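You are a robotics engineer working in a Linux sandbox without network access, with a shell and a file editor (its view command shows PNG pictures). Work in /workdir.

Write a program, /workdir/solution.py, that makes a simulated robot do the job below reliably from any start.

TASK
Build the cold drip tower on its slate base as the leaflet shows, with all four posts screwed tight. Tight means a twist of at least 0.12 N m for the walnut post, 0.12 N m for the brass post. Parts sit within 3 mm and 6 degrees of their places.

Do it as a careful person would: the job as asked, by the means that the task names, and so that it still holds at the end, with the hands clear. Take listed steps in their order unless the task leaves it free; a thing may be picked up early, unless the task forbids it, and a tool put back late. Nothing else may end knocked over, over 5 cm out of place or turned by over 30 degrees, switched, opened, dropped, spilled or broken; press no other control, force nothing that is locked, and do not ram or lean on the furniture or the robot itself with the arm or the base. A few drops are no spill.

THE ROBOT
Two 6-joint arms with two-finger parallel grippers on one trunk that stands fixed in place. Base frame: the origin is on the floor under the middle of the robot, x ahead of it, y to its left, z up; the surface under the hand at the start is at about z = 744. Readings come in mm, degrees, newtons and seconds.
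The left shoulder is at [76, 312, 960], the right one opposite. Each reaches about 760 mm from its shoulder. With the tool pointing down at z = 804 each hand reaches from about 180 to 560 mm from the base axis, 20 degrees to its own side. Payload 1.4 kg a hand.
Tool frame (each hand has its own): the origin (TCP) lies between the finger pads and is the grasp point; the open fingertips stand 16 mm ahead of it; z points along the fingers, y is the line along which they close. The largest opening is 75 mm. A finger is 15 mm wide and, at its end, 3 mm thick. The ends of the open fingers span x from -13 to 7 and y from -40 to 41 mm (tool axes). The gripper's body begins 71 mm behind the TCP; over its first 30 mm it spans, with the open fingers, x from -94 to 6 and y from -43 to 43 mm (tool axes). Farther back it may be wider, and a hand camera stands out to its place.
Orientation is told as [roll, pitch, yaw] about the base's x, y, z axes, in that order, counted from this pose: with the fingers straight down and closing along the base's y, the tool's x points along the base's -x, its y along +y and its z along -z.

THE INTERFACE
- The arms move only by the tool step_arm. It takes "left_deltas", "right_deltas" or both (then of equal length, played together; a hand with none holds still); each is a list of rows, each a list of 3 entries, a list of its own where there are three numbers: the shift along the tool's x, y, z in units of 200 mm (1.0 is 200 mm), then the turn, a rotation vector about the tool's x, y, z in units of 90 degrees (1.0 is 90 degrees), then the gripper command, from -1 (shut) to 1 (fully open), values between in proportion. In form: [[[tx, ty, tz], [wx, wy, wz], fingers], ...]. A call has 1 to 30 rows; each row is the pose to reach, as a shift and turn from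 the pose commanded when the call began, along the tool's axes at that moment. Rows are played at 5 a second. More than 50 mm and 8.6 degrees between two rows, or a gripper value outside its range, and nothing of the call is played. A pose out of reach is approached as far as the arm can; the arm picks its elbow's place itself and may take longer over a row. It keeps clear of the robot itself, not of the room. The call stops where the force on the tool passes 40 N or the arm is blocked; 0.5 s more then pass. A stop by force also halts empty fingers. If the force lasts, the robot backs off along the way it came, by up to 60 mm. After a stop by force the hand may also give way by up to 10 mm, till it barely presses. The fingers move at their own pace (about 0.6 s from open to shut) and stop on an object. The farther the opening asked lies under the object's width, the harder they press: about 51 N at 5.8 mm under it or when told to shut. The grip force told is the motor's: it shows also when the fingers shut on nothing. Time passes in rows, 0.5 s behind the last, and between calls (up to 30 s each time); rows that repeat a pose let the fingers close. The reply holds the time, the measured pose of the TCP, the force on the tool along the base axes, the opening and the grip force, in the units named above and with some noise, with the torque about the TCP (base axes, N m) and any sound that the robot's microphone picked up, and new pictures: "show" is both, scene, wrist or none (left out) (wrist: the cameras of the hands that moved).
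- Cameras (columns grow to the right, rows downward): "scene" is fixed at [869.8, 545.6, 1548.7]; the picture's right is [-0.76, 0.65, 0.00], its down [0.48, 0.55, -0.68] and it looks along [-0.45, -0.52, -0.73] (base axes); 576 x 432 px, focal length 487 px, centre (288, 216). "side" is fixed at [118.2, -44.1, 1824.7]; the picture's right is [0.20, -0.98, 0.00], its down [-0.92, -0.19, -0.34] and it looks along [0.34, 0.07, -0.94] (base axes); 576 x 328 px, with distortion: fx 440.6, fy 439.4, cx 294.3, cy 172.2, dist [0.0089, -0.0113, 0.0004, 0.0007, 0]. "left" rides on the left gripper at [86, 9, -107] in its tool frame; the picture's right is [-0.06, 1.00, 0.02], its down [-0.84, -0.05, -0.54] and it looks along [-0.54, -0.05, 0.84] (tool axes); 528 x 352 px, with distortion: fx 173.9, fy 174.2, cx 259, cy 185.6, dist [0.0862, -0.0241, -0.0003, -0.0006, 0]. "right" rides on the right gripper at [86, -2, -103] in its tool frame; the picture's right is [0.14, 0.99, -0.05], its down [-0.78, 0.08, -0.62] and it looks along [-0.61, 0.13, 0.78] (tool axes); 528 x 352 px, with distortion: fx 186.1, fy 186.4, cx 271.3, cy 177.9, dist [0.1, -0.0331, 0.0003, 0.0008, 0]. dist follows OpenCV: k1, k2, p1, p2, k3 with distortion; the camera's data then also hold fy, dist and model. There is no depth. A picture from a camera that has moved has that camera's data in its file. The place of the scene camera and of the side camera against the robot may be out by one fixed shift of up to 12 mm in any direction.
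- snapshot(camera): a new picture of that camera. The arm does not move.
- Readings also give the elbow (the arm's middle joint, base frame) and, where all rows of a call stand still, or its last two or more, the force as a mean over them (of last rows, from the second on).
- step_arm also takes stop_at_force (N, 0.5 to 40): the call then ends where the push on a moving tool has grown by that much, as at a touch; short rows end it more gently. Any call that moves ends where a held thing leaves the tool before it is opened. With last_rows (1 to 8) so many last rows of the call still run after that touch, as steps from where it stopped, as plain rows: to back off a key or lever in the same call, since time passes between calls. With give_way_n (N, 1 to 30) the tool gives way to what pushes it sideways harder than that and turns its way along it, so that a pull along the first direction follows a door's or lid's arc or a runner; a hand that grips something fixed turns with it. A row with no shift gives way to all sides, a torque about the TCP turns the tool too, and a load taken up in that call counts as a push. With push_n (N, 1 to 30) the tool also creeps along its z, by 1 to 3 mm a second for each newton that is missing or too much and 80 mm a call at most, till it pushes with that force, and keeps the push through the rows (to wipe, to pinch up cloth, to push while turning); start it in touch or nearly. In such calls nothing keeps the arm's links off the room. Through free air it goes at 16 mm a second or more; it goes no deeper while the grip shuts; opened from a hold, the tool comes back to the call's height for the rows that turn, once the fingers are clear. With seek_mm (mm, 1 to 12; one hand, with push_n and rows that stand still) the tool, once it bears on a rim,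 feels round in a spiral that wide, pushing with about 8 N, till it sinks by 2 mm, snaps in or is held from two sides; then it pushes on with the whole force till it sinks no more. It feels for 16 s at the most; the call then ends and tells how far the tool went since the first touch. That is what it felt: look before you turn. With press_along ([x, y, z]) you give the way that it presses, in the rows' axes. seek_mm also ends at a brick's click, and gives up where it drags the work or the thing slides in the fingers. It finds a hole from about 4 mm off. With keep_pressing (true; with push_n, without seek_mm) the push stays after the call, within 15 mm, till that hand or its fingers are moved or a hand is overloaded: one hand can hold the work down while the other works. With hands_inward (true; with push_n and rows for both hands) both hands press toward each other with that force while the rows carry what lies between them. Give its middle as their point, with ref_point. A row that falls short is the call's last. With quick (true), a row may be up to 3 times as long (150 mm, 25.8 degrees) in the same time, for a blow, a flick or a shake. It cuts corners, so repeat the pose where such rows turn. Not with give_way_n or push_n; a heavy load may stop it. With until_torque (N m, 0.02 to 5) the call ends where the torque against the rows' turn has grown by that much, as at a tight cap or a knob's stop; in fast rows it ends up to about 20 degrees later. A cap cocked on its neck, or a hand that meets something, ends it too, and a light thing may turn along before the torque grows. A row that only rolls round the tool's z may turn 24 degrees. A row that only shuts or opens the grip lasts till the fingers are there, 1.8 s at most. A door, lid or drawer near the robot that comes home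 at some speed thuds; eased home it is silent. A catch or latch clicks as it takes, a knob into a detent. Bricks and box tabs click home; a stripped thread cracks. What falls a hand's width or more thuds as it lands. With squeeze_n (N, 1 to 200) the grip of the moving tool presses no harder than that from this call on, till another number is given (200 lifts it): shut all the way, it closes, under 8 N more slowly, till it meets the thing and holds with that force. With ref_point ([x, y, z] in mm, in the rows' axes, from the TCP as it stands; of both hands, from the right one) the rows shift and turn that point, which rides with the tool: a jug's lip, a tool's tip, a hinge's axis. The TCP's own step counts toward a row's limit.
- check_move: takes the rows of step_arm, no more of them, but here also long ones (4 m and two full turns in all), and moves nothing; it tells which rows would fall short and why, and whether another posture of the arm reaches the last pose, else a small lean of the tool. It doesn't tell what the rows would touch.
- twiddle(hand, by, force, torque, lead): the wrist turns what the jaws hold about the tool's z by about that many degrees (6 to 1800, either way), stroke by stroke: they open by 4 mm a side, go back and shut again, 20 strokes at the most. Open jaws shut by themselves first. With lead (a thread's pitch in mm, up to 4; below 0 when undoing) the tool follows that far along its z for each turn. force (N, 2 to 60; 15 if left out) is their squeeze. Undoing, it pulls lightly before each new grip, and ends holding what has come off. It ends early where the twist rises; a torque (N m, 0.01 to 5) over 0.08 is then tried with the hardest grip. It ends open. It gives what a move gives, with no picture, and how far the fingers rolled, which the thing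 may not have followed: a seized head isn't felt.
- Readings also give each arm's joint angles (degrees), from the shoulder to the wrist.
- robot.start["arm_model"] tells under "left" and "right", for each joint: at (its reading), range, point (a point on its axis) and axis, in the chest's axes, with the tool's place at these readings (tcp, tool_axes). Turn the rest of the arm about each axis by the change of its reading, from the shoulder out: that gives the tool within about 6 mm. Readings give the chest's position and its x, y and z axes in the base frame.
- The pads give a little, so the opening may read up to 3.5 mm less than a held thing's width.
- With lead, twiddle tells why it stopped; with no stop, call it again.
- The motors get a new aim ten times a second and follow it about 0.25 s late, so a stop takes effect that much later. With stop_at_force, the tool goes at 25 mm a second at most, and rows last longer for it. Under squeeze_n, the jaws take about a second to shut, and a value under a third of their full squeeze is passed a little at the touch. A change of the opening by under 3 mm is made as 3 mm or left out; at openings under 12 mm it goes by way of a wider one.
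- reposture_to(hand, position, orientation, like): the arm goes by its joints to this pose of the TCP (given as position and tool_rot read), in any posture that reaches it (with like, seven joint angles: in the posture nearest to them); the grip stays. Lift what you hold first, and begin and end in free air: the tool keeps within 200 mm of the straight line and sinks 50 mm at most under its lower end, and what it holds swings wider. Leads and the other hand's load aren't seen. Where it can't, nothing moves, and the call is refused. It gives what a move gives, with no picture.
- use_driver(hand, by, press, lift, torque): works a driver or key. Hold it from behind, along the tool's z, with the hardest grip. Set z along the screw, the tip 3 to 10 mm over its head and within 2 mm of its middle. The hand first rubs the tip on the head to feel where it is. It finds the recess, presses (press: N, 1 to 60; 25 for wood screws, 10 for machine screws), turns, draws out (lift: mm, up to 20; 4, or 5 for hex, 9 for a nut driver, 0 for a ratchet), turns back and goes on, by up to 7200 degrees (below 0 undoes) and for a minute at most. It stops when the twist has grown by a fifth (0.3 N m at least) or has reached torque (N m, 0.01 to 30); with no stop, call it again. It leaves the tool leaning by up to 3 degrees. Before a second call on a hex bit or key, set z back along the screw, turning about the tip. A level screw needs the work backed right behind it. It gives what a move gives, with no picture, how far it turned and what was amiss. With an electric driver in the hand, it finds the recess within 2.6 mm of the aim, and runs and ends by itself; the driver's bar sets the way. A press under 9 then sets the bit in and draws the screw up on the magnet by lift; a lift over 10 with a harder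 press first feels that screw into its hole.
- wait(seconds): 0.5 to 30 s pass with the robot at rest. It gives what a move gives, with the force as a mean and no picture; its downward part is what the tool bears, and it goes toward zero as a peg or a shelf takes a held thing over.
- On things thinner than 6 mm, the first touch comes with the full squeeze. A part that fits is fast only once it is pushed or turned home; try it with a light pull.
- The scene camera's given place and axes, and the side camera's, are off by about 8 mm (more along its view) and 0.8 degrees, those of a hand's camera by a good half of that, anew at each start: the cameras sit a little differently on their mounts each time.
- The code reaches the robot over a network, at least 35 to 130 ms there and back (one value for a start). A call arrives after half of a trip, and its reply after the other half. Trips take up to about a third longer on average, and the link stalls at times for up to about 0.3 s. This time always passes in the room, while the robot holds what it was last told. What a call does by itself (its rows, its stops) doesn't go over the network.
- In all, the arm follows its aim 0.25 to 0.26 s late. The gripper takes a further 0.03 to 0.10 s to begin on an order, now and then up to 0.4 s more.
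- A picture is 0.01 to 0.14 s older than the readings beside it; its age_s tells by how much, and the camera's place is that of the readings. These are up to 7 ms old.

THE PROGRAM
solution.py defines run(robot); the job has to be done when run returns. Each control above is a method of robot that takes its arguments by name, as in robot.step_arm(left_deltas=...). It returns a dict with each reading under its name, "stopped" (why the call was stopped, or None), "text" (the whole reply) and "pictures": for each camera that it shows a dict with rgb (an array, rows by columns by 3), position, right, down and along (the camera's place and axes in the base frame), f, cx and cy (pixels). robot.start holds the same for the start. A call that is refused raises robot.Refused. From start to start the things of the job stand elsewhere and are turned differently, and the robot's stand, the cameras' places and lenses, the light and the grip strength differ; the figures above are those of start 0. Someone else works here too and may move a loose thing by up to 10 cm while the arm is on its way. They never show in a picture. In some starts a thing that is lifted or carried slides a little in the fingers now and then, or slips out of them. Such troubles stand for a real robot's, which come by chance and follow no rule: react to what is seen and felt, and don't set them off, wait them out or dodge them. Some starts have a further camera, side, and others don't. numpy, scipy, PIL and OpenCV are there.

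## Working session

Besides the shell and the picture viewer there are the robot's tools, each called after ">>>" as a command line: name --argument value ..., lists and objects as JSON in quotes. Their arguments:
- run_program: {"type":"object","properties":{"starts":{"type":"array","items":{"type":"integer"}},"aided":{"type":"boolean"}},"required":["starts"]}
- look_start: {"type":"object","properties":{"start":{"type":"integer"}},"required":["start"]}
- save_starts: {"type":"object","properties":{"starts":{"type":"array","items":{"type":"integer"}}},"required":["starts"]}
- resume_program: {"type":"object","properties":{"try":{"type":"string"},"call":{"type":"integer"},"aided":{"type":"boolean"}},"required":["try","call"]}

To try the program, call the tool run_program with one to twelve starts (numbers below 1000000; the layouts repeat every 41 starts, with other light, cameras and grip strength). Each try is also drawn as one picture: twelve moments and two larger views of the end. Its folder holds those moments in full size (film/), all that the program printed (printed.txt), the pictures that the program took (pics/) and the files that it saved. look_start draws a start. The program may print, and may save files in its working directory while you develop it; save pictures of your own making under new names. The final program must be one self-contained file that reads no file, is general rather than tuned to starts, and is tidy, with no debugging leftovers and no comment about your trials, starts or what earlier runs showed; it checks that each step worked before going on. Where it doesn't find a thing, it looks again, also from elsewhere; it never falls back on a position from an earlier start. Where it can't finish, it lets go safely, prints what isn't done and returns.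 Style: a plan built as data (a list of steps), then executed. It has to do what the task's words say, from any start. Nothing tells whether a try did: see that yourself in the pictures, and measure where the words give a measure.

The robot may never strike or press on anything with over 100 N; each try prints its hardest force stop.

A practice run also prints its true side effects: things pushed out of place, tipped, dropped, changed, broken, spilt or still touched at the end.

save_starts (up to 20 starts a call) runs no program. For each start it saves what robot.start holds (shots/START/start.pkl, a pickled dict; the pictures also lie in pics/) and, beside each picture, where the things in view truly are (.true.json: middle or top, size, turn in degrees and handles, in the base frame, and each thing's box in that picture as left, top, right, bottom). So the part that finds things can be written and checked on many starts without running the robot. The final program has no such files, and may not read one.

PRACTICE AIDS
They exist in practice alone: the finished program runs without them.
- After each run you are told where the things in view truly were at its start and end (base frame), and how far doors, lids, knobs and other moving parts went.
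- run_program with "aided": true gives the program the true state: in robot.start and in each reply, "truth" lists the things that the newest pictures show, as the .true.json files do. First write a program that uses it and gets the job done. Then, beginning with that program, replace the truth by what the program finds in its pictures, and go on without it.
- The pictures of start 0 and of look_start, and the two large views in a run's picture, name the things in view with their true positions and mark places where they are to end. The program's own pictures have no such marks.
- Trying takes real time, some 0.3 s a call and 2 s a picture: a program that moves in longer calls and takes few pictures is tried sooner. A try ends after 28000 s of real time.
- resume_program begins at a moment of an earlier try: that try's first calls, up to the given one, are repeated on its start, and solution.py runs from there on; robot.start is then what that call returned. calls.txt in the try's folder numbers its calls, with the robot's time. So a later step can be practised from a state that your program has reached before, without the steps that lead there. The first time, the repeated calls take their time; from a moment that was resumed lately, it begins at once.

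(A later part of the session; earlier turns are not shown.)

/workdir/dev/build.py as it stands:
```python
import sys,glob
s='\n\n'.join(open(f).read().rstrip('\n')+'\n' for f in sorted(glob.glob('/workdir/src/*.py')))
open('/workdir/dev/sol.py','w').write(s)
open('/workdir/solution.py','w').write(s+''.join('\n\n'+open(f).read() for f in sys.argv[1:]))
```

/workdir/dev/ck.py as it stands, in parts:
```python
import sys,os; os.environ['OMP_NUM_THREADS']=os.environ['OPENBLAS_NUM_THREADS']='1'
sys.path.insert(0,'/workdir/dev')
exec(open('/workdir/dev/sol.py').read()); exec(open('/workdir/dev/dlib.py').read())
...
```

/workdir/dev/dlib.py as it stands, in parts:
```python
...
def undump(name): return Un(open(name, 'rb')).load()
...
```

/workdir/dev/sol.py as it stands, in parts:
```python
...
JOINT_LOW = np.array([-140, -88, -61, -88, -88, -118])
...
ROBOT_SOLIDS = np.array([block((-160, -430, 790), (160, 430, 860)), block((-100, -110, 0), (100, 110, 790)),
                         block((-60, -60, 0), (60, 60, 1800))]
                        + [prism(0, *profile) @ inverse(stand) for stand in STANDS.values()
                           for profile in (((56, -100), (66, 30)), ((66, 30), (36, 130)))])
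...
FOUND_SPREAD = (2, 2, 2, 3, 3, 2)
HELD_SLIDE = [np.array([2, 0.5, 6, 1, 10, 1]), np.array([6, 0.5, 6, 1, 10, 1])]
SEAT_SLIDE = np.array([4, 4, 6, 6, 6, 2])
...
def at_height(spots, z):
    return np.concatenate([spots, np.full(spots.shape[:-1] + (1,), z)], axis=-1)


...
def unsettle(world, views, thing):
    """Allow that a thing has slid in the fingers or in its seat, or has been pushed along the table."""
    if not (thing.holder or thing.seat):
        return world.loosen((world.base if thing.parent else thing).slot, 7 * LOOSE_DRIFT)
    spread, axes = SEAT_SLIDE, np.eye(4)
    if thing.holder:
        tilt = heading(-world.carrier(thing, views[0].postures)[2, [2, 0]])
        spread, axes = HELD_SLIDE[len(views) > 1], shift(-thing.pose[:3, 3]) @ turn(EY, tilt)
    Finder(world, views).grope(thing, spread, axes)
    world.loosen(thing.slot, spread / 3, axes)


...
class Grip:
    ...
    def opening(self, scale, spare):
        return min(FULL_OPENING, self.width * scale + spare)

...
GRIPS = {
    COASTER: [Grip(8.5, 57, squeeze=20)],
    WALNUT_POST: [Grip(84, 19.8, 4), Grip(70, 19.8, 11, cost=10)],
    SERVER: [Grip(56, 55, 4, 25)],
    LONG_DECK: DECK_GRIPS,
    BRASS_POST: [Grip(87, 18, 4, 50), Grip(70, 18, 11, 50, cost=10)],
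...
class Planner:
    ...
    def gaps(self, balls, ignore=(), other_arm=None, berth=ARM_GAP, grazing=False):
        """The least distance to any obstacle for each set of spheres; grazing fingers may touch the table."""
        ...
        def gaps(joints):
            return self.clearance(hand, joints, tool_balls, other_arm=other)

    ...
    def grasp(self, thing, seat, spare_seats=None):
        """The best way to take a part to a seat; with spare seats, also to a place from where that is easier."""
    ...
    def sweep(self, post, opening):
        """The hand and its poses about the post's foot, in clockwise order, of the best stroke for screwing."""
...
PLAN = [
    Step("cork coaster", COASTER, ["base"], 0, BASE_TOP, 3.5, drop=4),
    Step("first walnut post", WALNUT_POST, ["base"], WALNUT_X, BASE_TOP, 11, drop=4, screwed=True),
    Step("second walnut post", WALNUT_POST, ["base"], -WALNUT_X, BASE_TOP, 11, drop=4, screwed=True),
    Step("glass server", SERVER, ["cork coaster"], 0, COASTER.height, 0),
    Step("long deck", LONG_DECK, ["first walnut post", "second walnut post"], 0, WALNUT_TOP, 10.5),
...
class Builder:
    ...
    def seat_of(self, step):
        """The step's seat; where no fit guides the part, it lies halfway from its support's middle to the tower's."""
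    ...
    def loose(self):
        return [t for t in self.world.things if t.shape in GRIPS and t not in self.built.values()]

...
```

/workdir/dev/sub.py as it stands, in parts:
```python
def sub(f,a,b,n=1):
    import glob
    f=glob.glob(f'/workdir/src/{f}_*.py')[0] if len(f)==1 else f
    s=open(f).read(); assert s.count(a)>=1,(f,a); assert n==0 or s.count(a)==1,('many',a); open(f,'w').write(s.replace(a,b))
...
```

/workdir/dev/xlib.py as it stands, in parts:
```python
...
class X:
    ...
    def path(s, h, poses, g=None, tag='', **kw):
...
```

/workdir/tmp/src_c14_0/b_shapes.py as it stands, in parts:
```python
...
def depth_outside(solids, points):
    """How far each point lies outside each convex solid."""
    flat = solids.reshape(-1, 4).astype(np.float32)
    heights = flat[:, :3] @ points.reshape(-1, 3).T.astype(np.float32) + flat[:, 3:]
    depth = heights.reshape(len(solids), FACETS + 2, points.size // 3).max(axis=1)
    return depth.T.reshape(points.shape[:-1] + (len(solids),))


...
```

```bash
cd /workdir; cat src/f_planning.py
```

```text
# ---------------------------------------------------------------- planning

TRAVEL_GAP = 18.0
BODY_GAP = 6.0
ARM_GAP = 24.0
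LIFT = 45.0
BACK = 56.0
APPROACH = 16.0
STROKE_STEP = 8
CRAMPED = 35.0
PICK_SPARE, RELEASE_SPARE = 16.0, 8.0
TILTS = np.r_[-126:-36:12, -36:90:6, 90:140:12]


@dataclass(frozen=True)
class Grip:
    """Where the pads hold a part, its width there, the pads' point along the tool, the squeeze and the usable tilts."""
    height: float
    width: float
    bite: float = 10.0
    squeeze: float = 30.0
    ahead: float = 0.0
    aside: float = 0.0
    cost: float = 0.0
    tilts: range = range(-180, 180)

    def opening(self, scale, spare):
        return min(FULL_OPENING, self.width * scale + spare)

    def holds(self, scale, tilts):
        """The tool's pose in the part's frame, for each tilt."""
        return tool_pose(np.array([self.ahead, self.aside, self.height]) * scale, 0, tilts) @ shift(-EZ * self.bite)


DECK_GRIPS = ([Grip(9.5, 58, squeeze=50, ahead=x, cost=abs(x) / 2) for x in (0, -22, 22)]
              + [Grip(8.5, 10.5, squeeze=50, aside=y, cost=8, tilts=range(0, 50)) for y in (-24, 24)])
GRIPS = {
    COASTER: [Grip(8.5, 57, squeeze=20)],
    WALNUT_POST: [Grip(84, 19.8, 4), Grip(70, 19.8, 11, cost=10)],
    SERVER: [Grip(56, 55, 4, 25)],
    LONG_DECK: DECK_GRIPS,
    BRASS_POST: [Grip(87, 18, 4, 50), Grip(70, 18, 11, 50, cost=10)],
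    RING: ([Grip(15.5, 47.8, squeeze=20)]
           + [Grip(15.5, 10, squeeze=20, ahead=-1.5, aside=y, cost=3, tilts=range(-12, 50)) for y in (-19, 19)]),
    AMBER_GLASS: [Grip(54, 54, 4, 25), Grip(60, 54, 8, 25, cost=3)],
    FILTER: [Grip(38, 13.6, squeeze=50), Grip(35.5, 13.6, 13, 50, cost=10)],
    SPREADER: [Grip(12.5, 55.8, squeeze=20)],
    SHORT_DECK: DECK_GRIPS,
    BLUE_GLASS: [Grip(60, 54, 4, 25)],
    NOZZLE: [Grip(74.5, 14.8), Grip(72, 14.8, 13, cost=10)],
    COVER: [Grip(22, 14, tilts=range(-42, 91))],
    FINIAL: [Grip(16, 18.3), Grip(14, 18.3, 13, cost=10)],
}


@dataclass
class Grasp:
    """One hand's way to take a part: the tool's way out in the part's frame, and the seat that it leads to."""
    thing: Thing
    hand: str
    grip: Grip
    way: np.ndarray
    seat: Seat
    merit: float


def way_out(tools, shape, pose, seat):
    """The poses by which each tool lifts a part: away from the robot's body, or leaning back out of a deep seat."""
    if not seat:
        outward = np.maximum(-tools[..., :1, 2:3], 0) * (not shape.slender)
        return shift((EZ + outward * EX) * np.linspace(0, LIFT, 3)[:, None]) @ tools[..., None, :, :]
    way = raised(tools[..., None, :, :], np.linspace(0, seat.entry + APPROACH - seat.drop, 3))
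    if seat.clear > seat.entry:
        foot = shift(pose[:3, 3])
        leaning = foot @ turn(tools[..., None, :3, 1], np.array([-8, -16, -28])) @ inverse(foot) @ tools[..., None, :, :]
        rises = np.linspace(seat.entry, seat.clear, 4)[1:] + APPROACH - seat.drop
        way = np.concatenate([way, raised(leaning, rises)], axis=-3)
    return way


class Planner:
    """Finds grasps, viewpoints and ways that keep the arms clear of everything."""

    def __init__(self, world, arms):
        self.world, self.arms = world, arms
        self.random = np.random.default_rng(1)
        self.whim = 0.0

    def tool_balls(self, hand, opening=None, cargo=()):
        """Spheres over the hand and what it carries, given as (shape, pose in the tool) or as held now."""
        world = self.world
        if opening is None:
            opening = self.arms.postures[hand].opening
            cargo = [(t.shape, t.pose) for t in world.things if t.holder == hand]
        return np.concatenate([hand_balls(opening, world.mounts[hand])]
                              + [moved_balls(pose, shape.balls() * world.scale) for shape, pose in cargo])

    def balls_at(self, hand, joints, tool_balls=None):
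        tool_balls = self.tool_balls(hand) if tool_balls is None else tool_balls
        return arm_balls(link_frames(self.world.stands[hand], joints), tool_balls)

    def gaps(self, balls, ignore=(), other_arm=None, berth=ARM_GAP, grazing=False):
        """The least distance to any obstacle for each set of spheres; grazing fingers may touch the table."""
        world = self.world
        centres, radii = balls[..., :3].reshape(-1, 3), balls[..., 3].ravel()
        floor = centres[:, 2] - world.table
        gaps = world.clutter.query(centres, distance_upper_bound=100)[0] - 12
        for thing in world.things:
            if not thing.holder and thing not in ignore:
                pose, shape = world.pose_of(thing), thing.shape
                reach = world.scale * (shape.radius + shape.height * np.sin(lean(pose) * RAD)) + 2 * TRAVEL_GAP
                near = np.flatnonzero(np.abs(centres[:, 1] - pose[1, 3]) < reach + radii)
                near = near[np.abs(centres[near, 0] - pose[0, 3]) < reach + radii[near]]
                distance = shape.distance(placed(inverse(pose), centres[near]) / world.scale) * world.scale
                nearest = floor if shape is BOARD else gaps
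                nearest[near] = np.minimum(nearest[near], distance)
        if other_arm is not None:
            for group in (other_arm[other_arm[:, 3] < 15], other_arm[other_arm[:, 3] >= 15]):
                distance, index = cKDTree(group[:, :3]).query(centres, 3, distance_upper_bound=150)
                gaps = np.minimum(gaps, (distance - np.r_[group[:, 3], 0][index]).min(axis=1) - berth)
        floor = np.where(grazing & (floor > radii * 1.5 - 3), np.inf, floor)
        return (np.minimum(gaps, floor) - radii).reshape(balls.shape[:-1]).min(axis=-1)

    def clearance(self, hand, joints, tool_balls, **options):
        """The same for the arm at true joint angles; the robot's body counts both truly and as the joints read."""
        gaps = self.gaps(self.balls_at(hand, joints, tool_balls), **options)
        for angles in (joints, joints - self.arms.offsets(hand)):
            balls = arm_balls(link_frames(STANDS[hand], angles), tool_balls[:HAND_BALL_COUNT])[..., 3:, :]
            to_body, near = np.full(balls.shape[:-1], np.inf), balls[..., 0] < 250
            to_body[near] = depth_outside(ROBOT_SOLIDS, balls[near, :3]).min(axis=-1) - balls[near, 3]
            gaps = np.minimum(gaps, to_body.min(axis=-1) - BODY_GAP + self.whim)
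        return gaps

    def route(self, hand, goal):
        """Corners of a free way from where the arm is to these true joint angles, or None."""
        stand, start, tool_balls = self.world.stands[hand], self.arms.joints(hand), self.tool_balls(hand)
        other = self.balls_at(OTHER[hand], self.arms.joints(OTHER[hand]))

        def gaps(joints):
            return self.clearance(hand, joints, tool_balls, other_arm=other)

        ends = np.array([start, goal])
        places, end_gaps = forward(stand, ends)[:, :3, 3], gaps(ends)

        def free(a, b, margin):
            way = np.linspace(a, b, int(np.max(np.abs(b - a) / (1.5, 2, 2, 4, 5, 8))) + 3)
            away = norm(forward(stand, way)[:, None, :3, 3] - places)
            needed = np.minimum(margin, np.min(end_gaps - 2 + np.maximum(away - 40, 0) / 8, axis=1))
            return all(np.all(gaps(way[k::3]) > needed[k::3]) for k in range(3))

        if free(start, goal, TRAVEL_GAP):
            return [goal]
        poses = forward(stand, start + self.random.random((400, 1)).round(1) * (goal - start))
        detours = self.random.normal(size=(400, 6)) * (50, 50, 50, 12, 12, 12) + (-20, 0, 90, 0, -12, 0)
        vias = backward(stand, twisted(poses, detours * self.random.uniform(0.3, 2.5, (400, 1))))
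        vias = vias[self.room(hand, vias) > 3]
        vias = vias[np.argsort(norm(vias - start) + norm(vias - goal))]
        vias = vias[gaps(vias) > TRAVEL_GAP + 5]
        vias = vias[::len(vias) // 60 + 1]
        for margin in (TRAVEL_GAP, TRAVEL_GAP / 2):
            firsts, lasts = [], []
            for via in vias:
                first, last = free(start, via, margin), free(via, goal, margin)
                if first and last:
                    return [via, goal]
                firsts, lasts = firsts + [via] * first, lasts + [via] * last
            for first, last in sorted(product(firsts, lasts), key=lambda pair: norm(pair[0] - pair[1]))[:60]:
                if free(first, last, margin):
                    return [first, last, goal]
        return None

    def room(self, hand, joints):
        """How far the joints are from their ends, both truly and as they read."""
        return np.minimum(joint_room(joints), joint_room(joints - self.arms.offsets(hand)))

    def stances(self, hand, thing, seat, holds, opening, ignore=()):
        """For each hold, the merit and the tool's way out of the best stance at a seat, or where the thing is."""
        world, shape, balls = self.world, thing.shape, self.tool_balls(hand, opening)
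        pose = raised(world.goal(seat), seat.drop) if seat else world.pose_of(thing)
        tools = pose @ turn(EZ, np.arange(0, 360, 10 if shape.round else 180)) @ holds[:, None]
        ways = way_out(tools, shape, pose, seat or thing.seat)
        joints = backward(world.stands[hand], np.concatenate([ways, backed(tools[:, :, None], (BACK / 2, BACK))], axis=2))
        room = self.room(hand, joints).min(axis=-1)
        body = moved_balls(holds, balls[2 * len(FINGER_BALLS):]) / world.scale
        apart = np.all(shape.distance(body[..., :3]) > body[..., 3] + 2, axis=1)
        tilts, rolls = heading(-tools[..., 2, [2, 0]]), np.abs(tools[..., 2, 1])
        fit = (room > 2) & (np.abs(tilts) < 96) & (rolls < 0.5) & apart[:, None] & (pose[1, 3] * SIDE[hand] > -260)
        merits = np.full(room.shape, -np.inf)
        if fit.any():
            gaps = self.clearance(hand, joints[fit], balls, ignore=[thing, *ignore], grazing=True).min(axis=-1)
            wrist = np.abs(joints[fit][:, 0, 4:]).sum(axis=-1)
            merits[fit] = np.where(gaps > 0.5, -40 / np.clip(gaps, 0.5, 15) - 40 / room[fit] - wrist / 80, -np.inf)
        merits += self.whim * self.random.normal(size=merits.shape) - ((tilts - 15) / 31) ** 2 - 20 * rolls ** 2
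        return merits.max(axis=1), ways[np.arange(len(holds)), merits.argmax(axis=1)]

    def all_stances(self, thing, place, spare, ignore=()):
        """The same for each hand and grip, and each tilt."""
        scale, found = self.world.scale, []
        for hand, grip in product(SIDE, GRIPS[thing.shape]):
            merits, ways = self.stances(hand, thing, place, grip.holds(scale, TILTS), grip.opening(scale, spare), ignore)
            found.append((np.where(np.isin(TILTS, grip.tilts), merits, -np.inf), ways))
        return [np.array(column) for column in zip(*found)]

    def way_in(self, thing, seat):
        """The tool's poses that bring a held thing down to a seat, or None."""
        opening = self.arms.postures[thing.holder].opening + RELEASE_SPARE / 2
        merits, ways = self.stances(thing.holder, thing, seat, inverse(thing.pose)[None], opening)
        return ways[0, ::-1] if np.isfinite(merits[0]) else None

    def resting_places(self, thing, leaning=0.0, drop=0.0, berth=-np.inf):
        """Some free seats for a part on the table and, if it is upright, on the boards, the base and in its holder."""
        world, shape = self.world, thing.shape
        seats = [Seat([t], np.eye(4), HOLDER.height * world.scale) for t in world.things
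                 if t.shape is HOLDER and shape is NOZZLE and not leaning]
        attitude = (lying_attitude(shape, world.scale) if leaning == 90
                    else raised(turn(EY, leaning), shape.radius * world.scale * np.sin(abs(leaning) * RAD)))
        slabs = [t for t in world.things if t.shape in (BASE, BOARD) and not leaning]
        for support, height in [(world.base, 0)] + [(t, 2 * t.shape.box[2] * world.scale) for t in slabs]:
            spots = at_height(self.random.uniform((230, -520), (560, 520), (1500, 2)), support.pose[2, 3] + height)
            poses = shift(spots) @ turn(EZ, self.random.uniform(-90, 90, len(spots))) @ attitude
            balls = moved_balls(poses, shape.balls() * world.scale)
            if height:
                extent = np.abs(placed(inverse(support.pose), balls[..., :3])[..., :2])
                free = (extent < support.shape.box[:2] * world.scale - 6).all(axis=(1, 2))
            else:
                free = (on_map(world.bare, balls) > 12).all(axis=1)
            for peg in world.pegs:
                free &= (norm(balls[..., :2] - peg).min(axis=1) > 12) & (norm(spots[:, :2] - peg) > shape.radius)
            for other in world.things:
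                if other.shape is not BOARD and not other.holder:
                    free &= norm((spots - world.pose_of(other)[:3, 3])[:, :2]) > other.shape.radius + berth
            poses, balls = poses[free], balls[free]
            balls[..., 2] += 12
            poses = poses[self.gaps(balls, [thing]) > 9][:24]
            poses = poses[np.argsort(np.abs(poses[:, 1, 3]) * self.random.random(len(poses)))[:12 if leaning else 5]]
            seats += [Seat([support], inverse(support.pose) @ pose, drop=drop, leeway=6 + self.whim) for pose in poses]
        return seats

    def grasp(self, thing, seat, spare_seats=None):
        """The best way to take a part to a seat; with spare seats, also to a place from where that is easier."""
        pose, kinds = self.world.pose_of(thing), list(product(SIDE, GRIPS[thing.shape]))
        costs = np.array([[grip.cost] for _, grip in kinds])
        picks, ways = self.all_stances(thing, None, PICK_SPARE)
        places, _ = self.all_stances(thing, seat, RELEASE_SPARE)
        merits, target = picks + places - costs, seat
        if spare_seats is not None and merits.max() < picks.max() + places.max() - 20:
            rests = spare_seats + self.resting_places(thing) + (self.resting_places(thing, 90) if is_lying(pose) else [])
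            for rest in rests:
                there, _ = self.all_stances(thing, rest, PICK_SPARE)
                detour = picks + there - costs + np.max(there + places - costs) - 8 - rest.entry / 4
                if detour.max() > merits.max():
                    merits, target = detour, rest
        best = np.unravel_index(merits.argmax(), merits.shape)
        return Grasp(thing, *kinds[best[0]], inverse(pose) @ ways[best], target, merits[best])

    def clearing(self, thing, neighbours):
        """If a part stands too cramped, a grasp that sets the most hindering of its neighbours aside."""
        def ease(*gone):
            return self.all_stances(thing, None, PICK_SPARE, gone)[0].max()

        cramped, pose = ease(), self.world.pose_of(thing)
        if cramped < ease(*neighbours) - CRAMPED:
            nearest = sorted(neighbours, key=lambda t: norm((self.world.pose_of(t) - pose)[:2, 3]) - t.shape.height)[:4]
            for other, berth in product(sorted(nearest, key=ease, reverse=True), (110, 60)):
                grasps = [self.grasp(other, rest) for rest in self.resting_places(other, berth=berth)]
                if any(grasp.merit > max(cramped, -2 * CRAMPED) for grasp in grasps):
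                    return max(grasps, key=lambda grasp: grasp.merit)
        return None

    def sweep(self, post, opening):
        """The hand and its poses about the post's foot, in clockwise order, of the best stroke for screwing."""
        tilts, best = np.arange(-12, 67, 6), (-np.inf,)
        holds = turn(EZ, np.arange(200, -201, -STROKE_STEP)) @ GRIPS[post.shape][0].holds(self.world.scale, tilts)[:, None]
        tools = backed((shift(self.world.pose_of(post)[:3, 3]) @ holds)[:, :, None], (0, BACK))
        for hand in SIDE:
            joints = backward(self.world.stands[hand], tools)
            gaps = self.clearance(hand, joints, self.tool_balls(hand, opening), ignore=[post])
            fit = (self.room(hand, joints) > (5, 2)).all(axis=-1) & (gaps > 7).all(axis=-1)
            for k, row in enumerate(fit):
                ends = np.flatnonzero(np.diff(np.r_[0, row, 0])).reshape(-1, 2)
                for first, last in ends[ends[:, 1] - ends[:, 0] > 5]:
                    best = max(best, (np.log(last - first) - abs(tilts[k]) / 40, hand, k, first, last))
        if len(best) == 1:
            raise Failed(f"no hand can turn the {post.shape.name}")
        _, hand, k, first, last = best
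        return hand, holds[k, first:last]

    def widest_opening(self, thing):
        """How far the hand that holds a thing may open where it is."""
        hand = thing.holder
        openings = np.minimum(self.arms.postures[hand].opening + np.array([PICK_SPARE, 12, RELEASE_SPARE]), FULL_OPENING)
        gaps = [self.clearance(hand, self.arms.joints(hand), self.tool_balls(hand, opening), ignore=[thing], grazing=True)
                for opening in openings]
        return openings[np.argmax(np.array(gaps) > min(3, gaps[-1] - 1))]

    def viewpoint(self, hand, target, other_arm, eyes, steepness, lowest):
        """True joint angles from which the hand's camera sees the target, and not as the given eyes do."""
        world, view, count = self.world, self.arms.views[hand], 12000
        azimuth, elevation, distance, pan, dip = self.random.uniform(
            (0, -5, 135, -45, -5), (360, 85, 380, 45, 50), (count, 5)).T
        ways = (turn(EZ, azimuth) @ turn(EY, elevation))[:, :3, 0]
        tools = tool_pose(target - ways * distance[:, None], azimuth + pan, 90 - elevation - dip)
        tools = tools @ shift(-world.mounts[hand][:3, 3])
        joints = backward(world.stands[hand], tools)
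        surroundings = target + np.r_[28 * np.eye(3), -28 * np.eye(3), list(product((-60, 60), (-60, 60), (-40, -130)))]
        surroundings[6:, 2] = np.maximum(surroundings[6:, 2], world.table)
        seen = view.sees(placed(view.pose @ inverse(tools @ world.mounts[hand]), surroundings))[1]
        merits = -distance / 50 - np.abs(elevation - steepness) / 20 - norm(joints - self.arms.joints(hand)) / 150
        merits += seen.sum(axis=1) / 3 - norm(joints[:, 3:]) / 70
        merits += 6 * np.min([norm(np.cross(ways, unit(target - eye))) for eye in eyes], axis=0, initial=1)
        fit = (self.room(hand, joints) > 3) & seen[:, :6].all(axis=1) & (tools[:, 2, 3] > world.table + lowest)
        order = np.argsort(-merits)
        without_cargo = other_arm[other_arm[:, 3] >= FINGER_BALLS[:, 3].min()]
        for first in range(0, fit.sum(), 300):
            best = order[fit[order]][first:first + 300]
            sights = target - ways[best, None] * np.linspace(36, distance[best], 40, axis=1)[..., None]
            good = self.gaps(at_height(sights, 0), other_arm=without_cargo, berth=5) > 1
            good &= depth_outside(ROBOT_SOLIDS, sights).min(axis=(1, 2)) > 16
            good &= self.clearance(hand, joints[best], self.tool_balls(hand), other_arm=other_arm) > TRAVEL_GAP + 6
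            if good.any():
                openness = np.minimum(self.gaps(at_height(sights[good, 16:], 0)), 15)
                return joints[best[good][np.argmax(merits[best[good]] + openness / 8)]]
        return None
```

```bash
cd /workdir; grep -n "slender" src/b_shapes.py; python3 - <<'E'
import sys; sys.path.insert(0,'/workdir/dev')
from sub import *
sub('d','HELD_SLIDE[len(views) > 1]','HELD_SLIDES[len(views) > 1 and not thing.shape.slender]')
sub('d','HELD_SLIDE = [','HELD_SLIDES = [')
sub('f','''            good = self.gaps(at_height(sights, 0), other_arm=without_cargo, berth=5) > 1
''','''            sights = at_height(sights, 0)
            good = self.gaps(sights[:, :4], other_arm=without_cargo, berth=5) > 1
            good &= self.gaps(sights[:, 4:], other_arm=without_cargo, berth=2) > 4
''')
sub('f','''self.gaps(at_height(sights[good, 16:], 0))''','''self.gaps(sights[good, 16:])''')
sub('f','''depth_outside(ROBOT_SOLIDS, sights)''','''depth_outside(ROBOT_SOLIDS, sights[..., :3])''')
E
cat src/e_motion.py; grep -n "JOINT_LOW\b" src/a_geometry.py | head; cat dev/ck.py; ls runs/027_start306 | head -30 | tr '\n' ' '
```

```text
156:    def slender(self):
# ------------------------------------------------------------------ motion

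# Of each joint: degrees of friction, bare and per N m of load, of give per N m, and of droop.
BARE_FRICTION = np.array([0.39, 0.35, 0.3, 0.7, 0.84, 0.9])
LOAD_FRICTION = np.array([0, 0.11, 0.11, 0.3, 0.6, 0])
SOFTNESS = np.array([0.7, 0.7, 0.7, 2.9, 5.7, 5.7])
DROOP = np.array([0, 0.25, 0.22, 0, 0, 0])
SHAKE_SIGNS = np.array([1, 1, -1, 1, -1, 1])
MOST_ROWS = 30


def friction(joints):
    """By how much each joint's command has to lead before the joint moves."""
    return BARE_FRICTION + LOAD_FRICTION * np.abs(gravity_torques(joints))


def bearing(joints, loads):
    """What the commands need more to bear straight down with these loads, told in mm of the arm's give."""
    rise = jacobian(link_frames(np.eye(4), joints))[2]
    return -np.outer(loads, SOFTNESS * rise / (SOFTNESS @ rise ** 2))


def tool_pose(place, azimuth, tilt):
    """The tool at a place, with its fingers tilted from straight down toward the azimuth."""
    return shift(place) @ turn(EZ, azimuth) @ turn(EY, 180 - np.asarray(tilt))


def line_between(start, end, count):
    return twisted(start, np.outer(np.arange(1, count + 1) / count, twist_between(start, end)))


def row_sizes(poses):
    """Each step between the poses, as a share of what one row may do."""
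    steps = inverse(poses[:-1]) @ poses[1:]
    return np.maximum(norm(steps[:, :3, 3]) / 50, Rotation.from_matrix(steps[:, :3, :3]).magnitude() / RAD / 8.6)


class Arms:
    """Moves the soft, sticky arms to true poses, and takes their cameras' pictures."""

    def __init__(self, robot, world):
        self.robot, self.world = robot, world
        self.commands = {hand: read_joints(hand, robot.start) for hand in SIDE}
        self.openings = dict.fromkeys(SIDE, FULL_OPENING)
        self.droops = dict.fromkeys(SIDE, DROOP)
        self.postures = {hand: posture_of(hand, robot.start, self.commands[hand]) for hand in SIDE}
        self.reply, self.views, self.adrift = robot.start, {}, set()

    def joints(self, hand):
        return self.world.true_joints(hand, self.postures[hand])

    def tool(self, hand):
        return self.world.tool(hand, self.postures[hand])

    def offsets(self, hand):
        """How much the true joint angles exceed the readings."""
        return self.world.offsets(hand, self.postures[hand].joints, self.postures[hand].terms)

    def readings_for(self, hand, joints):
        """What the joints read when they truly stand at these angles."""
        return joints - [self.world.offsets(hand, near, error_terms(near, near)) for near in joints - self.offsets(hand)]

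    def readings_at(self, hand, poses):
        return self.readings_for(hand, backward(self.world.stands[hand], poses))

    def _note(self, reply):
        self.reply = reply
        self.postures = {hand: posture_of(hand, reply, self.commands[hand]) for hand in SIDE}

    def _resume(self, hand):
        """After a stop the arms' commands are unknown; set one anew to where its arm is."""
        joints = self.postures[hand].joints
        with suppress(self.robot.Refused):
            reply = self.robot.reposture_to(hand=hand, position=self.reply[hand + "_position"],
                                            orientation=self.reply[hand + "_tool_rot"], like=self.reply[hand + "_joint angles"])
            self.commands[hand] = joints
            self._note(reply)
            self.adrift.remove(hand)

    def _rows(self, hand, commands, openings):
        """The rows for joint commands; those that are just out of reach are drawn toward the last one."""
        commands, fingers = commands.copy(), np.clip(2 * openings / FULL_OPENING - 1, -1, 1).tolist()
        for _ in range(4):
            moves = inverse(forward(STANDS[hand], self.commands[hand])) @ forward(STANDS[hand], commands)
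            twists = [twist_between(np.eye(4), move) for move in moves]
            rows = {hand + "_deltas": [[(twist[:3] / 200).tolist(), (twist[3:] / 90).tolist(), value]
                                       for twist, value in zip(twists, fingers)]}
            short = re.search(r"fall short: row (\d[\d, ]*)", self.robot.check_move(**rows)["text"])
            if not short:
                return rows
            numbers = [int(number) - 1 for number in re.findall(r"\d+", short[1])]
            commands[numbers] += np.clip(commands[-1] - commands[numbers], -0.6, 0.6)
        raise Failed(f"a move of the {hand} arm is out of reach")

    def move(self, hand, commands, opening=None, **options):
        """Send joint commands as rows; a new opening is ordered from the second row on."""
        opening = self.openings[hand] if opening is None else opening
        for side in sorted(self.adrift):
            self._resume(side)
        way = np.array([self.commands[hand], *commands])
        counts = (row_sizes(forward(STANDS[hand], way)) / 0.9).astype(int)
        commands = np.concatenate([np.linspace(a, b, count + 2)[1:] for a, b, count in zip(way, way[1:], counts)])
        for first in range(0, len(commands), MOST_ROWS):
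            part = commands[first:first + MOST_ROWS]
            try:
                rows = self._rows(hand, part, np.r_[self.openings[hand], np.full(len(part) - 1, opening)])
                reply = self.robot.step_arm(**rows, **options)
            except self.robot.Refused as refusal:
                raise Failed(f"a move of the {hand} arm was refused: {refusal}") from refusal
            stopped = reply["stopped"] or ("out of reach" if "out of reach" in reply["text"] else None)
            self.commands[hand], self.openings[hand] = part[-1], opening
            if stopped:
                self.commands, self.adrift = {side: read_joints(side, reply) for side in SIDE}, set(SIDE)
            self._note(reply)
            if stopped:
                raise Failed(f"the {hand} arm was stopped: {stopped}")

    def _leading(self, hand, joints):
        """Commands that run ahead of a way through true joint angles by the joints' friction."""
        anchor, pull, commands = self.postures[hand].joints, np.zeros(6), []
        for reading in self.readings_for(hand, joints):
            moving = np.abs(reading - anchor) > 0.05
            pull, anchor = np.where(moving, np.sign(reading - anchor), pull), np.where(moving, reading, anchor)
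            commands.append(reading + pull * friction(reading) - self.droops[hand])
        return commands

    def travel(self, hand, corners, pace=0.62):
        """Go through true joint angles, easing in and out."""
        corners = [self.joints(hand), *corners]
        way = np.concatenate([np.linspace(a, b, 40) for a, b in zip(corners, corners[1:])])
        gone = np.r_[0, np.cumsum(row_sizes(forward(STANDS[hand], way)) + 1e-6)]
        count = int(gone[-1] / pace) + 3
        speeds = np.minimum(np.minimum(np.arange(count), np.arange(count)[::-1]) + 1, 3)
        marks = np.cumsum(speeds) / speeds.sum() * gone[-1]
        commands = self._leading(hand, np.transpose([np.interp(marks, gone, column) for column in way.T]))
        self.move(hand, commands + commands[-1:])

    def follow(self, hand, poses):
        commands = self._leading(hand, backward(self.world.stands[hand], poses))
        self.move(hand, commands + commands[-1:])

    def glide(self, hand, *poses, step=8.0):
        """Go along straight lines through true poses."""
        way = [self.tool(hand)]
        for pose in poses:
            twist = twist_between(way[-1], pose)
            way.extend(line_between(way[-1], pose, int(max(norm(twist[:3]) / step, norm(twist[3:]) / min(step, 7))) + 1))
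        self.follow(hand, np.array(way[1:]))

    def _shake(self, hand, goals, sizes):
        """Go through joint readings with a shake that frees the joints from their friction; returns the miss."""
        shake = np.outer(sizes * np.resize((1, 1, -1, -1), len(sizes)), SHAKE_SIGNS * friction(goals[-1]))
        self.move(hand, goals - self.droops[hand] + shake)
        return self.postures[hand].joints - goals[-1]

    def settle(self, hand, pose, learning=0.0):
        """Come to rest on a nearby pose; in free air the miss tells how the arm droops."""
        miss = self._shake(hand, self.readings_at(hand, pose[None]), np.r_[np.linspace(2, 0.8, 16), 0])
        self.droops[hand] = self.droops[hand] + learning * np.clip(miss, -2 * learning, 2 * learning)

    def lower(self, hand, pose, gap, depth, load=0.0):
        """Sink slowly from `gap` above a pose to `depth` below it; returns the load that the arm then bears down with."""
        count = min(MOST_ROWS - 9, int(gap + depth + load / 2) + 1)
        heights = np.interp(np.arange(count + 9), (-1, count), (gap, -depth))
        goals = self.readings_at(hand, raised(pose, heights))
        self._shake(hand, goals + bearing(goals[0], np.interp(np.arange(count + 9), (-1, 4), (0, load))),
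                    np.r_[np.full(count, 1.6), np.linspace(1.5, 0.8, 8), 0])
        return load + depth + (self.tool(hand) - pose)[2, 3]

    def feel(self, hand, pose, gap, depth, radius):
        """The same, but at the pose the hand feels round in a circle with a light load."""
        rows = np.arange(MOST_ROWS)
        heights = np.interp(rows, (-1, 4, 19, 23), (gap, -1.5, -1.5, -depth))
        circle = turn(EZ, 52 * rows)[:, :3, 0] * np.interp(rows, (5, 12, 19, 22), (0, radius, radius, 0))[:, None]
        goals = self.readings_at(hand, shift(circle) @ raised(pose, heights))
        self._shake(hand, goals + bearing(goals[5], np.interp(rows, (4, 7, 19, 23), (0, 5, 5, 0))),
                    np.interp(rows, (21, 28, 29), (1.6, 0.8, 0)))

    def grip(self, hand, opening, **options):
        """Let the arm rest where it is and move the fingers; returns the opening that they reach."""
        self.move(hand, [self.postures[hand].joints - self.droops[hand]] * 3, opening, **options)
        return self.postures[hand].opening

    def look(self, hand):
        picture = self.robot.snapshot(camera=hand)["pictures"][hand]
        self.views[hand] = view = View(hand, picture, dict(self.postures))
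        self.world.aim(view)
        return view
130:JOINT_LOW = np.array([-140, -88, -61, -88, -88, -118])
168:    return np.minimum(joints - JOINT_LOW, JOINT_HIGH - joints).min(axis=-1)
import sys,os; os.environ['OMP_NUM_THREADS']=os.environ['OPENBLAS_NUM_THREADS']='1'
sys.path.insert(0,'/workdir/dev')
exec(open('/workdir/dev/sol.py').read()); exec(open('/workdir/dev/dlib.py').read())
from view import grid
c0082.pkl c0135.pkl c0383.pkl c0577.pkl c0677.pkl c0728.pkl c0959.pkl c1202.pkl c1255.pkl c1344.pkl c1431.pkl c1482.pkl c1570.pkl c1634.pkl c1695.pkl c1760.pkl c1815.pkl c2120.pkl calls.pkl calls.txt events.pkl film film.png index.txt o0085r.jpg o0090r.jpg o0095r.jpg o0104r.jpg o0107l.jpg o0111l.jpg 
```

```bash
cd /workdir; python3 dev/build.py; grep -n "c{" -B8 -A6 dev/dlib.py | head -60; ls dev/t7*.py dev/t6*.py; ls runs | tr '\n' ' '
```

```text
70-hook(Builder, 'carry_out', lambda r, m, b, s: say('DONE', s.name, round(TAP.t - m), 's'), lambda b, s: (checkpoint(b, s), say('STEP', s.name), TAP.t)[2])
71-hook(None, 'tell_ends', lambda r, m, w, V, t: say('ENDS', nm(t), [round(abs(unit(v.eye - m[:3, 3]) @ m[:3, 2]), 2) for v in V], 'same' if m[:3, 2] @ t.pose[:3, 2] > 0 else 'FLIPPED'), lambda w, V, t: t.pose)
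72-hook(Builder, 'set_down', before=lambda b: say('SETDOWN'))
73-def save_all():
74-    pickle.dump(TAP.log, open('calls.pkl', 'wb')); pickle.dump(TAP.start, open('start.pkl', 'wb'))
75-    if 'EV' in globals(): pickle.dump(EV, open('events.pkl', 'wb'))
76-def key_of(o): return '_'.join(str(round(x / 4)) for x in o['left_position'] + o['right_position'])
77-def checkpoint(b, step):
78:    b.next = PLAN.index(step); dump(b, f'c{TAP.n:04d}.pkl'); o = b.arms.reply
79-    print(TAP.n, TAP.t, *o['left_position'], *o['right_position'], file=open('index.txt', 'a'))
80-def boot(robot):
81-    global TAP
82-    TAP = Tap(robot); o = robot.start
83-    if o['time'] > 1:
84-        for f in sorted(glob.glob('/workdir/runs/*/index.txt'))[::-1]:
85-            for row in np.loadtxt(f, ndmin=2):
86-                if abs(row[1] - o['time']) < 35 and norm(row[2:] - (o['left_position'] + o['right_position'])) < 2:
87:                    TAP.n = int(row[0]); say('resumed', f); return undump(f'{f[:-9]}c{TAP.n:04d}.pkl')
88-    b = Builder(TAP); b.begin(); b.next = 0; say('scale', b.world.scale, len(b.world.things)); return b
89-def main(b):
90-    try:
91-        for step in PLAN[b.next:LIMIT]: b.carry_out(step)
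92-    except Failed as f: print('STOPPED', step.name, f); say('STOPPED', f)
93-    b.finish()
dev/t6.py
dev/t60.py
dev/t61.py
dev/t62.py
dev/t63.py
dev/t64.py
dev/t65.py
dev/t66.py
dev/t67.py
dev/t68.py
dev/t69.py
dev/t7.py
dev/t70.py
dev/t71.py
dev/t72.py
dev/t73.py
dev/t74.py
dev/t75.py
dev/t76.py
dev/t77.py
dev/t78.py
004_start82 005_start1 005_start14 005_start4 006_start1 007_start1 008_start1 009_start82 010_start41 010_start43 010_start47 010_start49 010_start52 010_start56 010_start58 010_start69 010_start72 010_start74 010_start76 010_start81 011_start43 011_start47 011_start81 012_start81 013_start81 014_start81 015_start81 016_start43 016_start52 016_start69 016_start81 018_start1 018_start10 018_start11 018_start12 018_start2 018_start3 018_start4 018_start5 018_start6 018_start7 018_start8 018_start9 019_start3 020_start101 020_start103 020_start104 020_start108 020_start43 020_start52 020_start69 020_start81 020_start85 020_start87 020_start94 020_start98 021_start100 021_start113 021_start115 021_start116 021_start117 021_start125 021_start164 021_start90 021_start97 021_start99 022_start115 023_start124 023_start127 023_start128 023_start129 023_start131 023_start134 023_start139 023_start147 023_start154 023_start205 024_start168 024_start171 024_start173 024_start177 024_start189 024_start191 024_start193 024_start196 024_start200 024_start204 025_start209 025_start214 025_start215 025_start219 025_start225 025_start228 025_start235 025_start242 025_start243 025_start244 026_start250 026_start255 026_start256 026_start260 026_start266 026_start269 026_start276 026_start283 026_start284 026_start285 027_start287 027_start289 027_start299 027_start304 027_start306 027_start309 027_start317 027_start318 027_start322 027_start324 off 
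```

```bash
cd /workdir/dev; cat > t80.py <<'E'
from ck import *
import multiprocessing as mp
def one(run):
    out=[]
    for f in sorted(glob.glob(f'/workdir/runs/{run}/c[0-9]*.pkl')):
        r=[]
        for low in (-74,-61):
            JOINT_LOW[2]=low
            b=undump(f); step=PLAN[b.next]; seat=b.seat_of(step); b.planner.whim=0
            spares=[b.seat_of(l) for l in PLAN[b.next+1:][:1] if l.shape is step.shape]
            T=[t for t in b.loose() if t.shape is step.shape]
            if not T: r.append((np.nan,0,np.nan)); continue
            g=max((b.planner.grasp(t,seat,spares) for t in T),key=lambda g:g.merit)
            sw=np.nan
            if b.next and PLAN[b.next-1].screwed:
                post=b.built[PLAN[b.next-1].name]
                try: sw=8*len(b.planner.sweep(post,GRIPS[post.shape][0].opening(b.world.scale,22))[1])
                except Failed: sw=0
            r.append((g.merit,g.seat is not seat,sw))
        if not abs(r[0][0]-r[1][0])<4 or r[0][1]!=r[1][1] or r[0][2]-r[1][2]>20 or r[1][0]<-60: out.append(f'{step.name[-12:]} {r[0][0]:.0f}{"*"*r[0][1]}>{r[1][0]:.0f}{"*"*r[1][1]}'+(f' sw {r[0][2]}>{r[1][2]}' if r[0][2]-r[1][2]>20 else ''))
    return run+': '+'; '.join(out)
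for x in mp.Pool(2).imap(one,[os.path.basename(f) for p in sys.argv[1:] for f in sorted(glob.glob('/workdir/runs/'+p))]): print(x,flush=True)
E
time timeout 570 python3 t80.py '027*' '026*' 025_start209 025_start242 025_start243 024_start189 024_start204
```

```text
027_start287: 
027_start289: 
027_start299: 
027_start304: 
027_start306: 
027_start309: 
027_start317: 
027_start318: 
027_start322:  walnut post -9>-9 sw 224>192
027_start324: short deck -15>-20
026_start250: 
026_start255: cork coaster -inf>-inf
026_start256: 
026_start260: 
026_start266: 
026_start269: walnut cover -22>-26*
026_start276: 
026_start283:  walnut post -7>-8 sw 232>192; short deck -14>-20/workdir/dev/t80.py:20: RuntimeWarning: invalid value encountered in scalar subtract
  if not abs(r[0][0]-r[1][0])<4 or r[0][1]!=r[1][1] or r[0][2]-r[1][2]>20 or r[1][0]<-60: out.append(f'{step.name[-12:]} {r[0][0]:.0f}{"*"*r[0][1]}>{r[1][0]:.0f}{"*"*r[1][1]}'+(f' sw {r[0][2]}>{r[1][2]}' if r[0][2]-r[1][2]>20 else ''))

real	9m30.016s
user	0m0.292s
sys	0m0.054s
```

```bash
cd /workdir; pkill -f t80.py; cp -r src tmp/src_c14a; python3 dev/build.py dev/dlib.py dev/evt.py; cd dev; time python3 fake.py 2>&1 | tail -5; grep -E "FAIL|CRASH|STOP|END r|SEEK|SETD|ASIDE" /tmp/fake/say.txt | tail; grep -c DONE /tmp/fake/say.txt; free -m
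```

```text
[1410 1577s] END real 137 cpu 138
18
               total        used        free      shared  buff/cache   available
Mem:            3984         404        2722          13        1154        3580
Swap:              0           0           0
real	2m17.713s
user	2m16.567s
sys	0m1.074s
```

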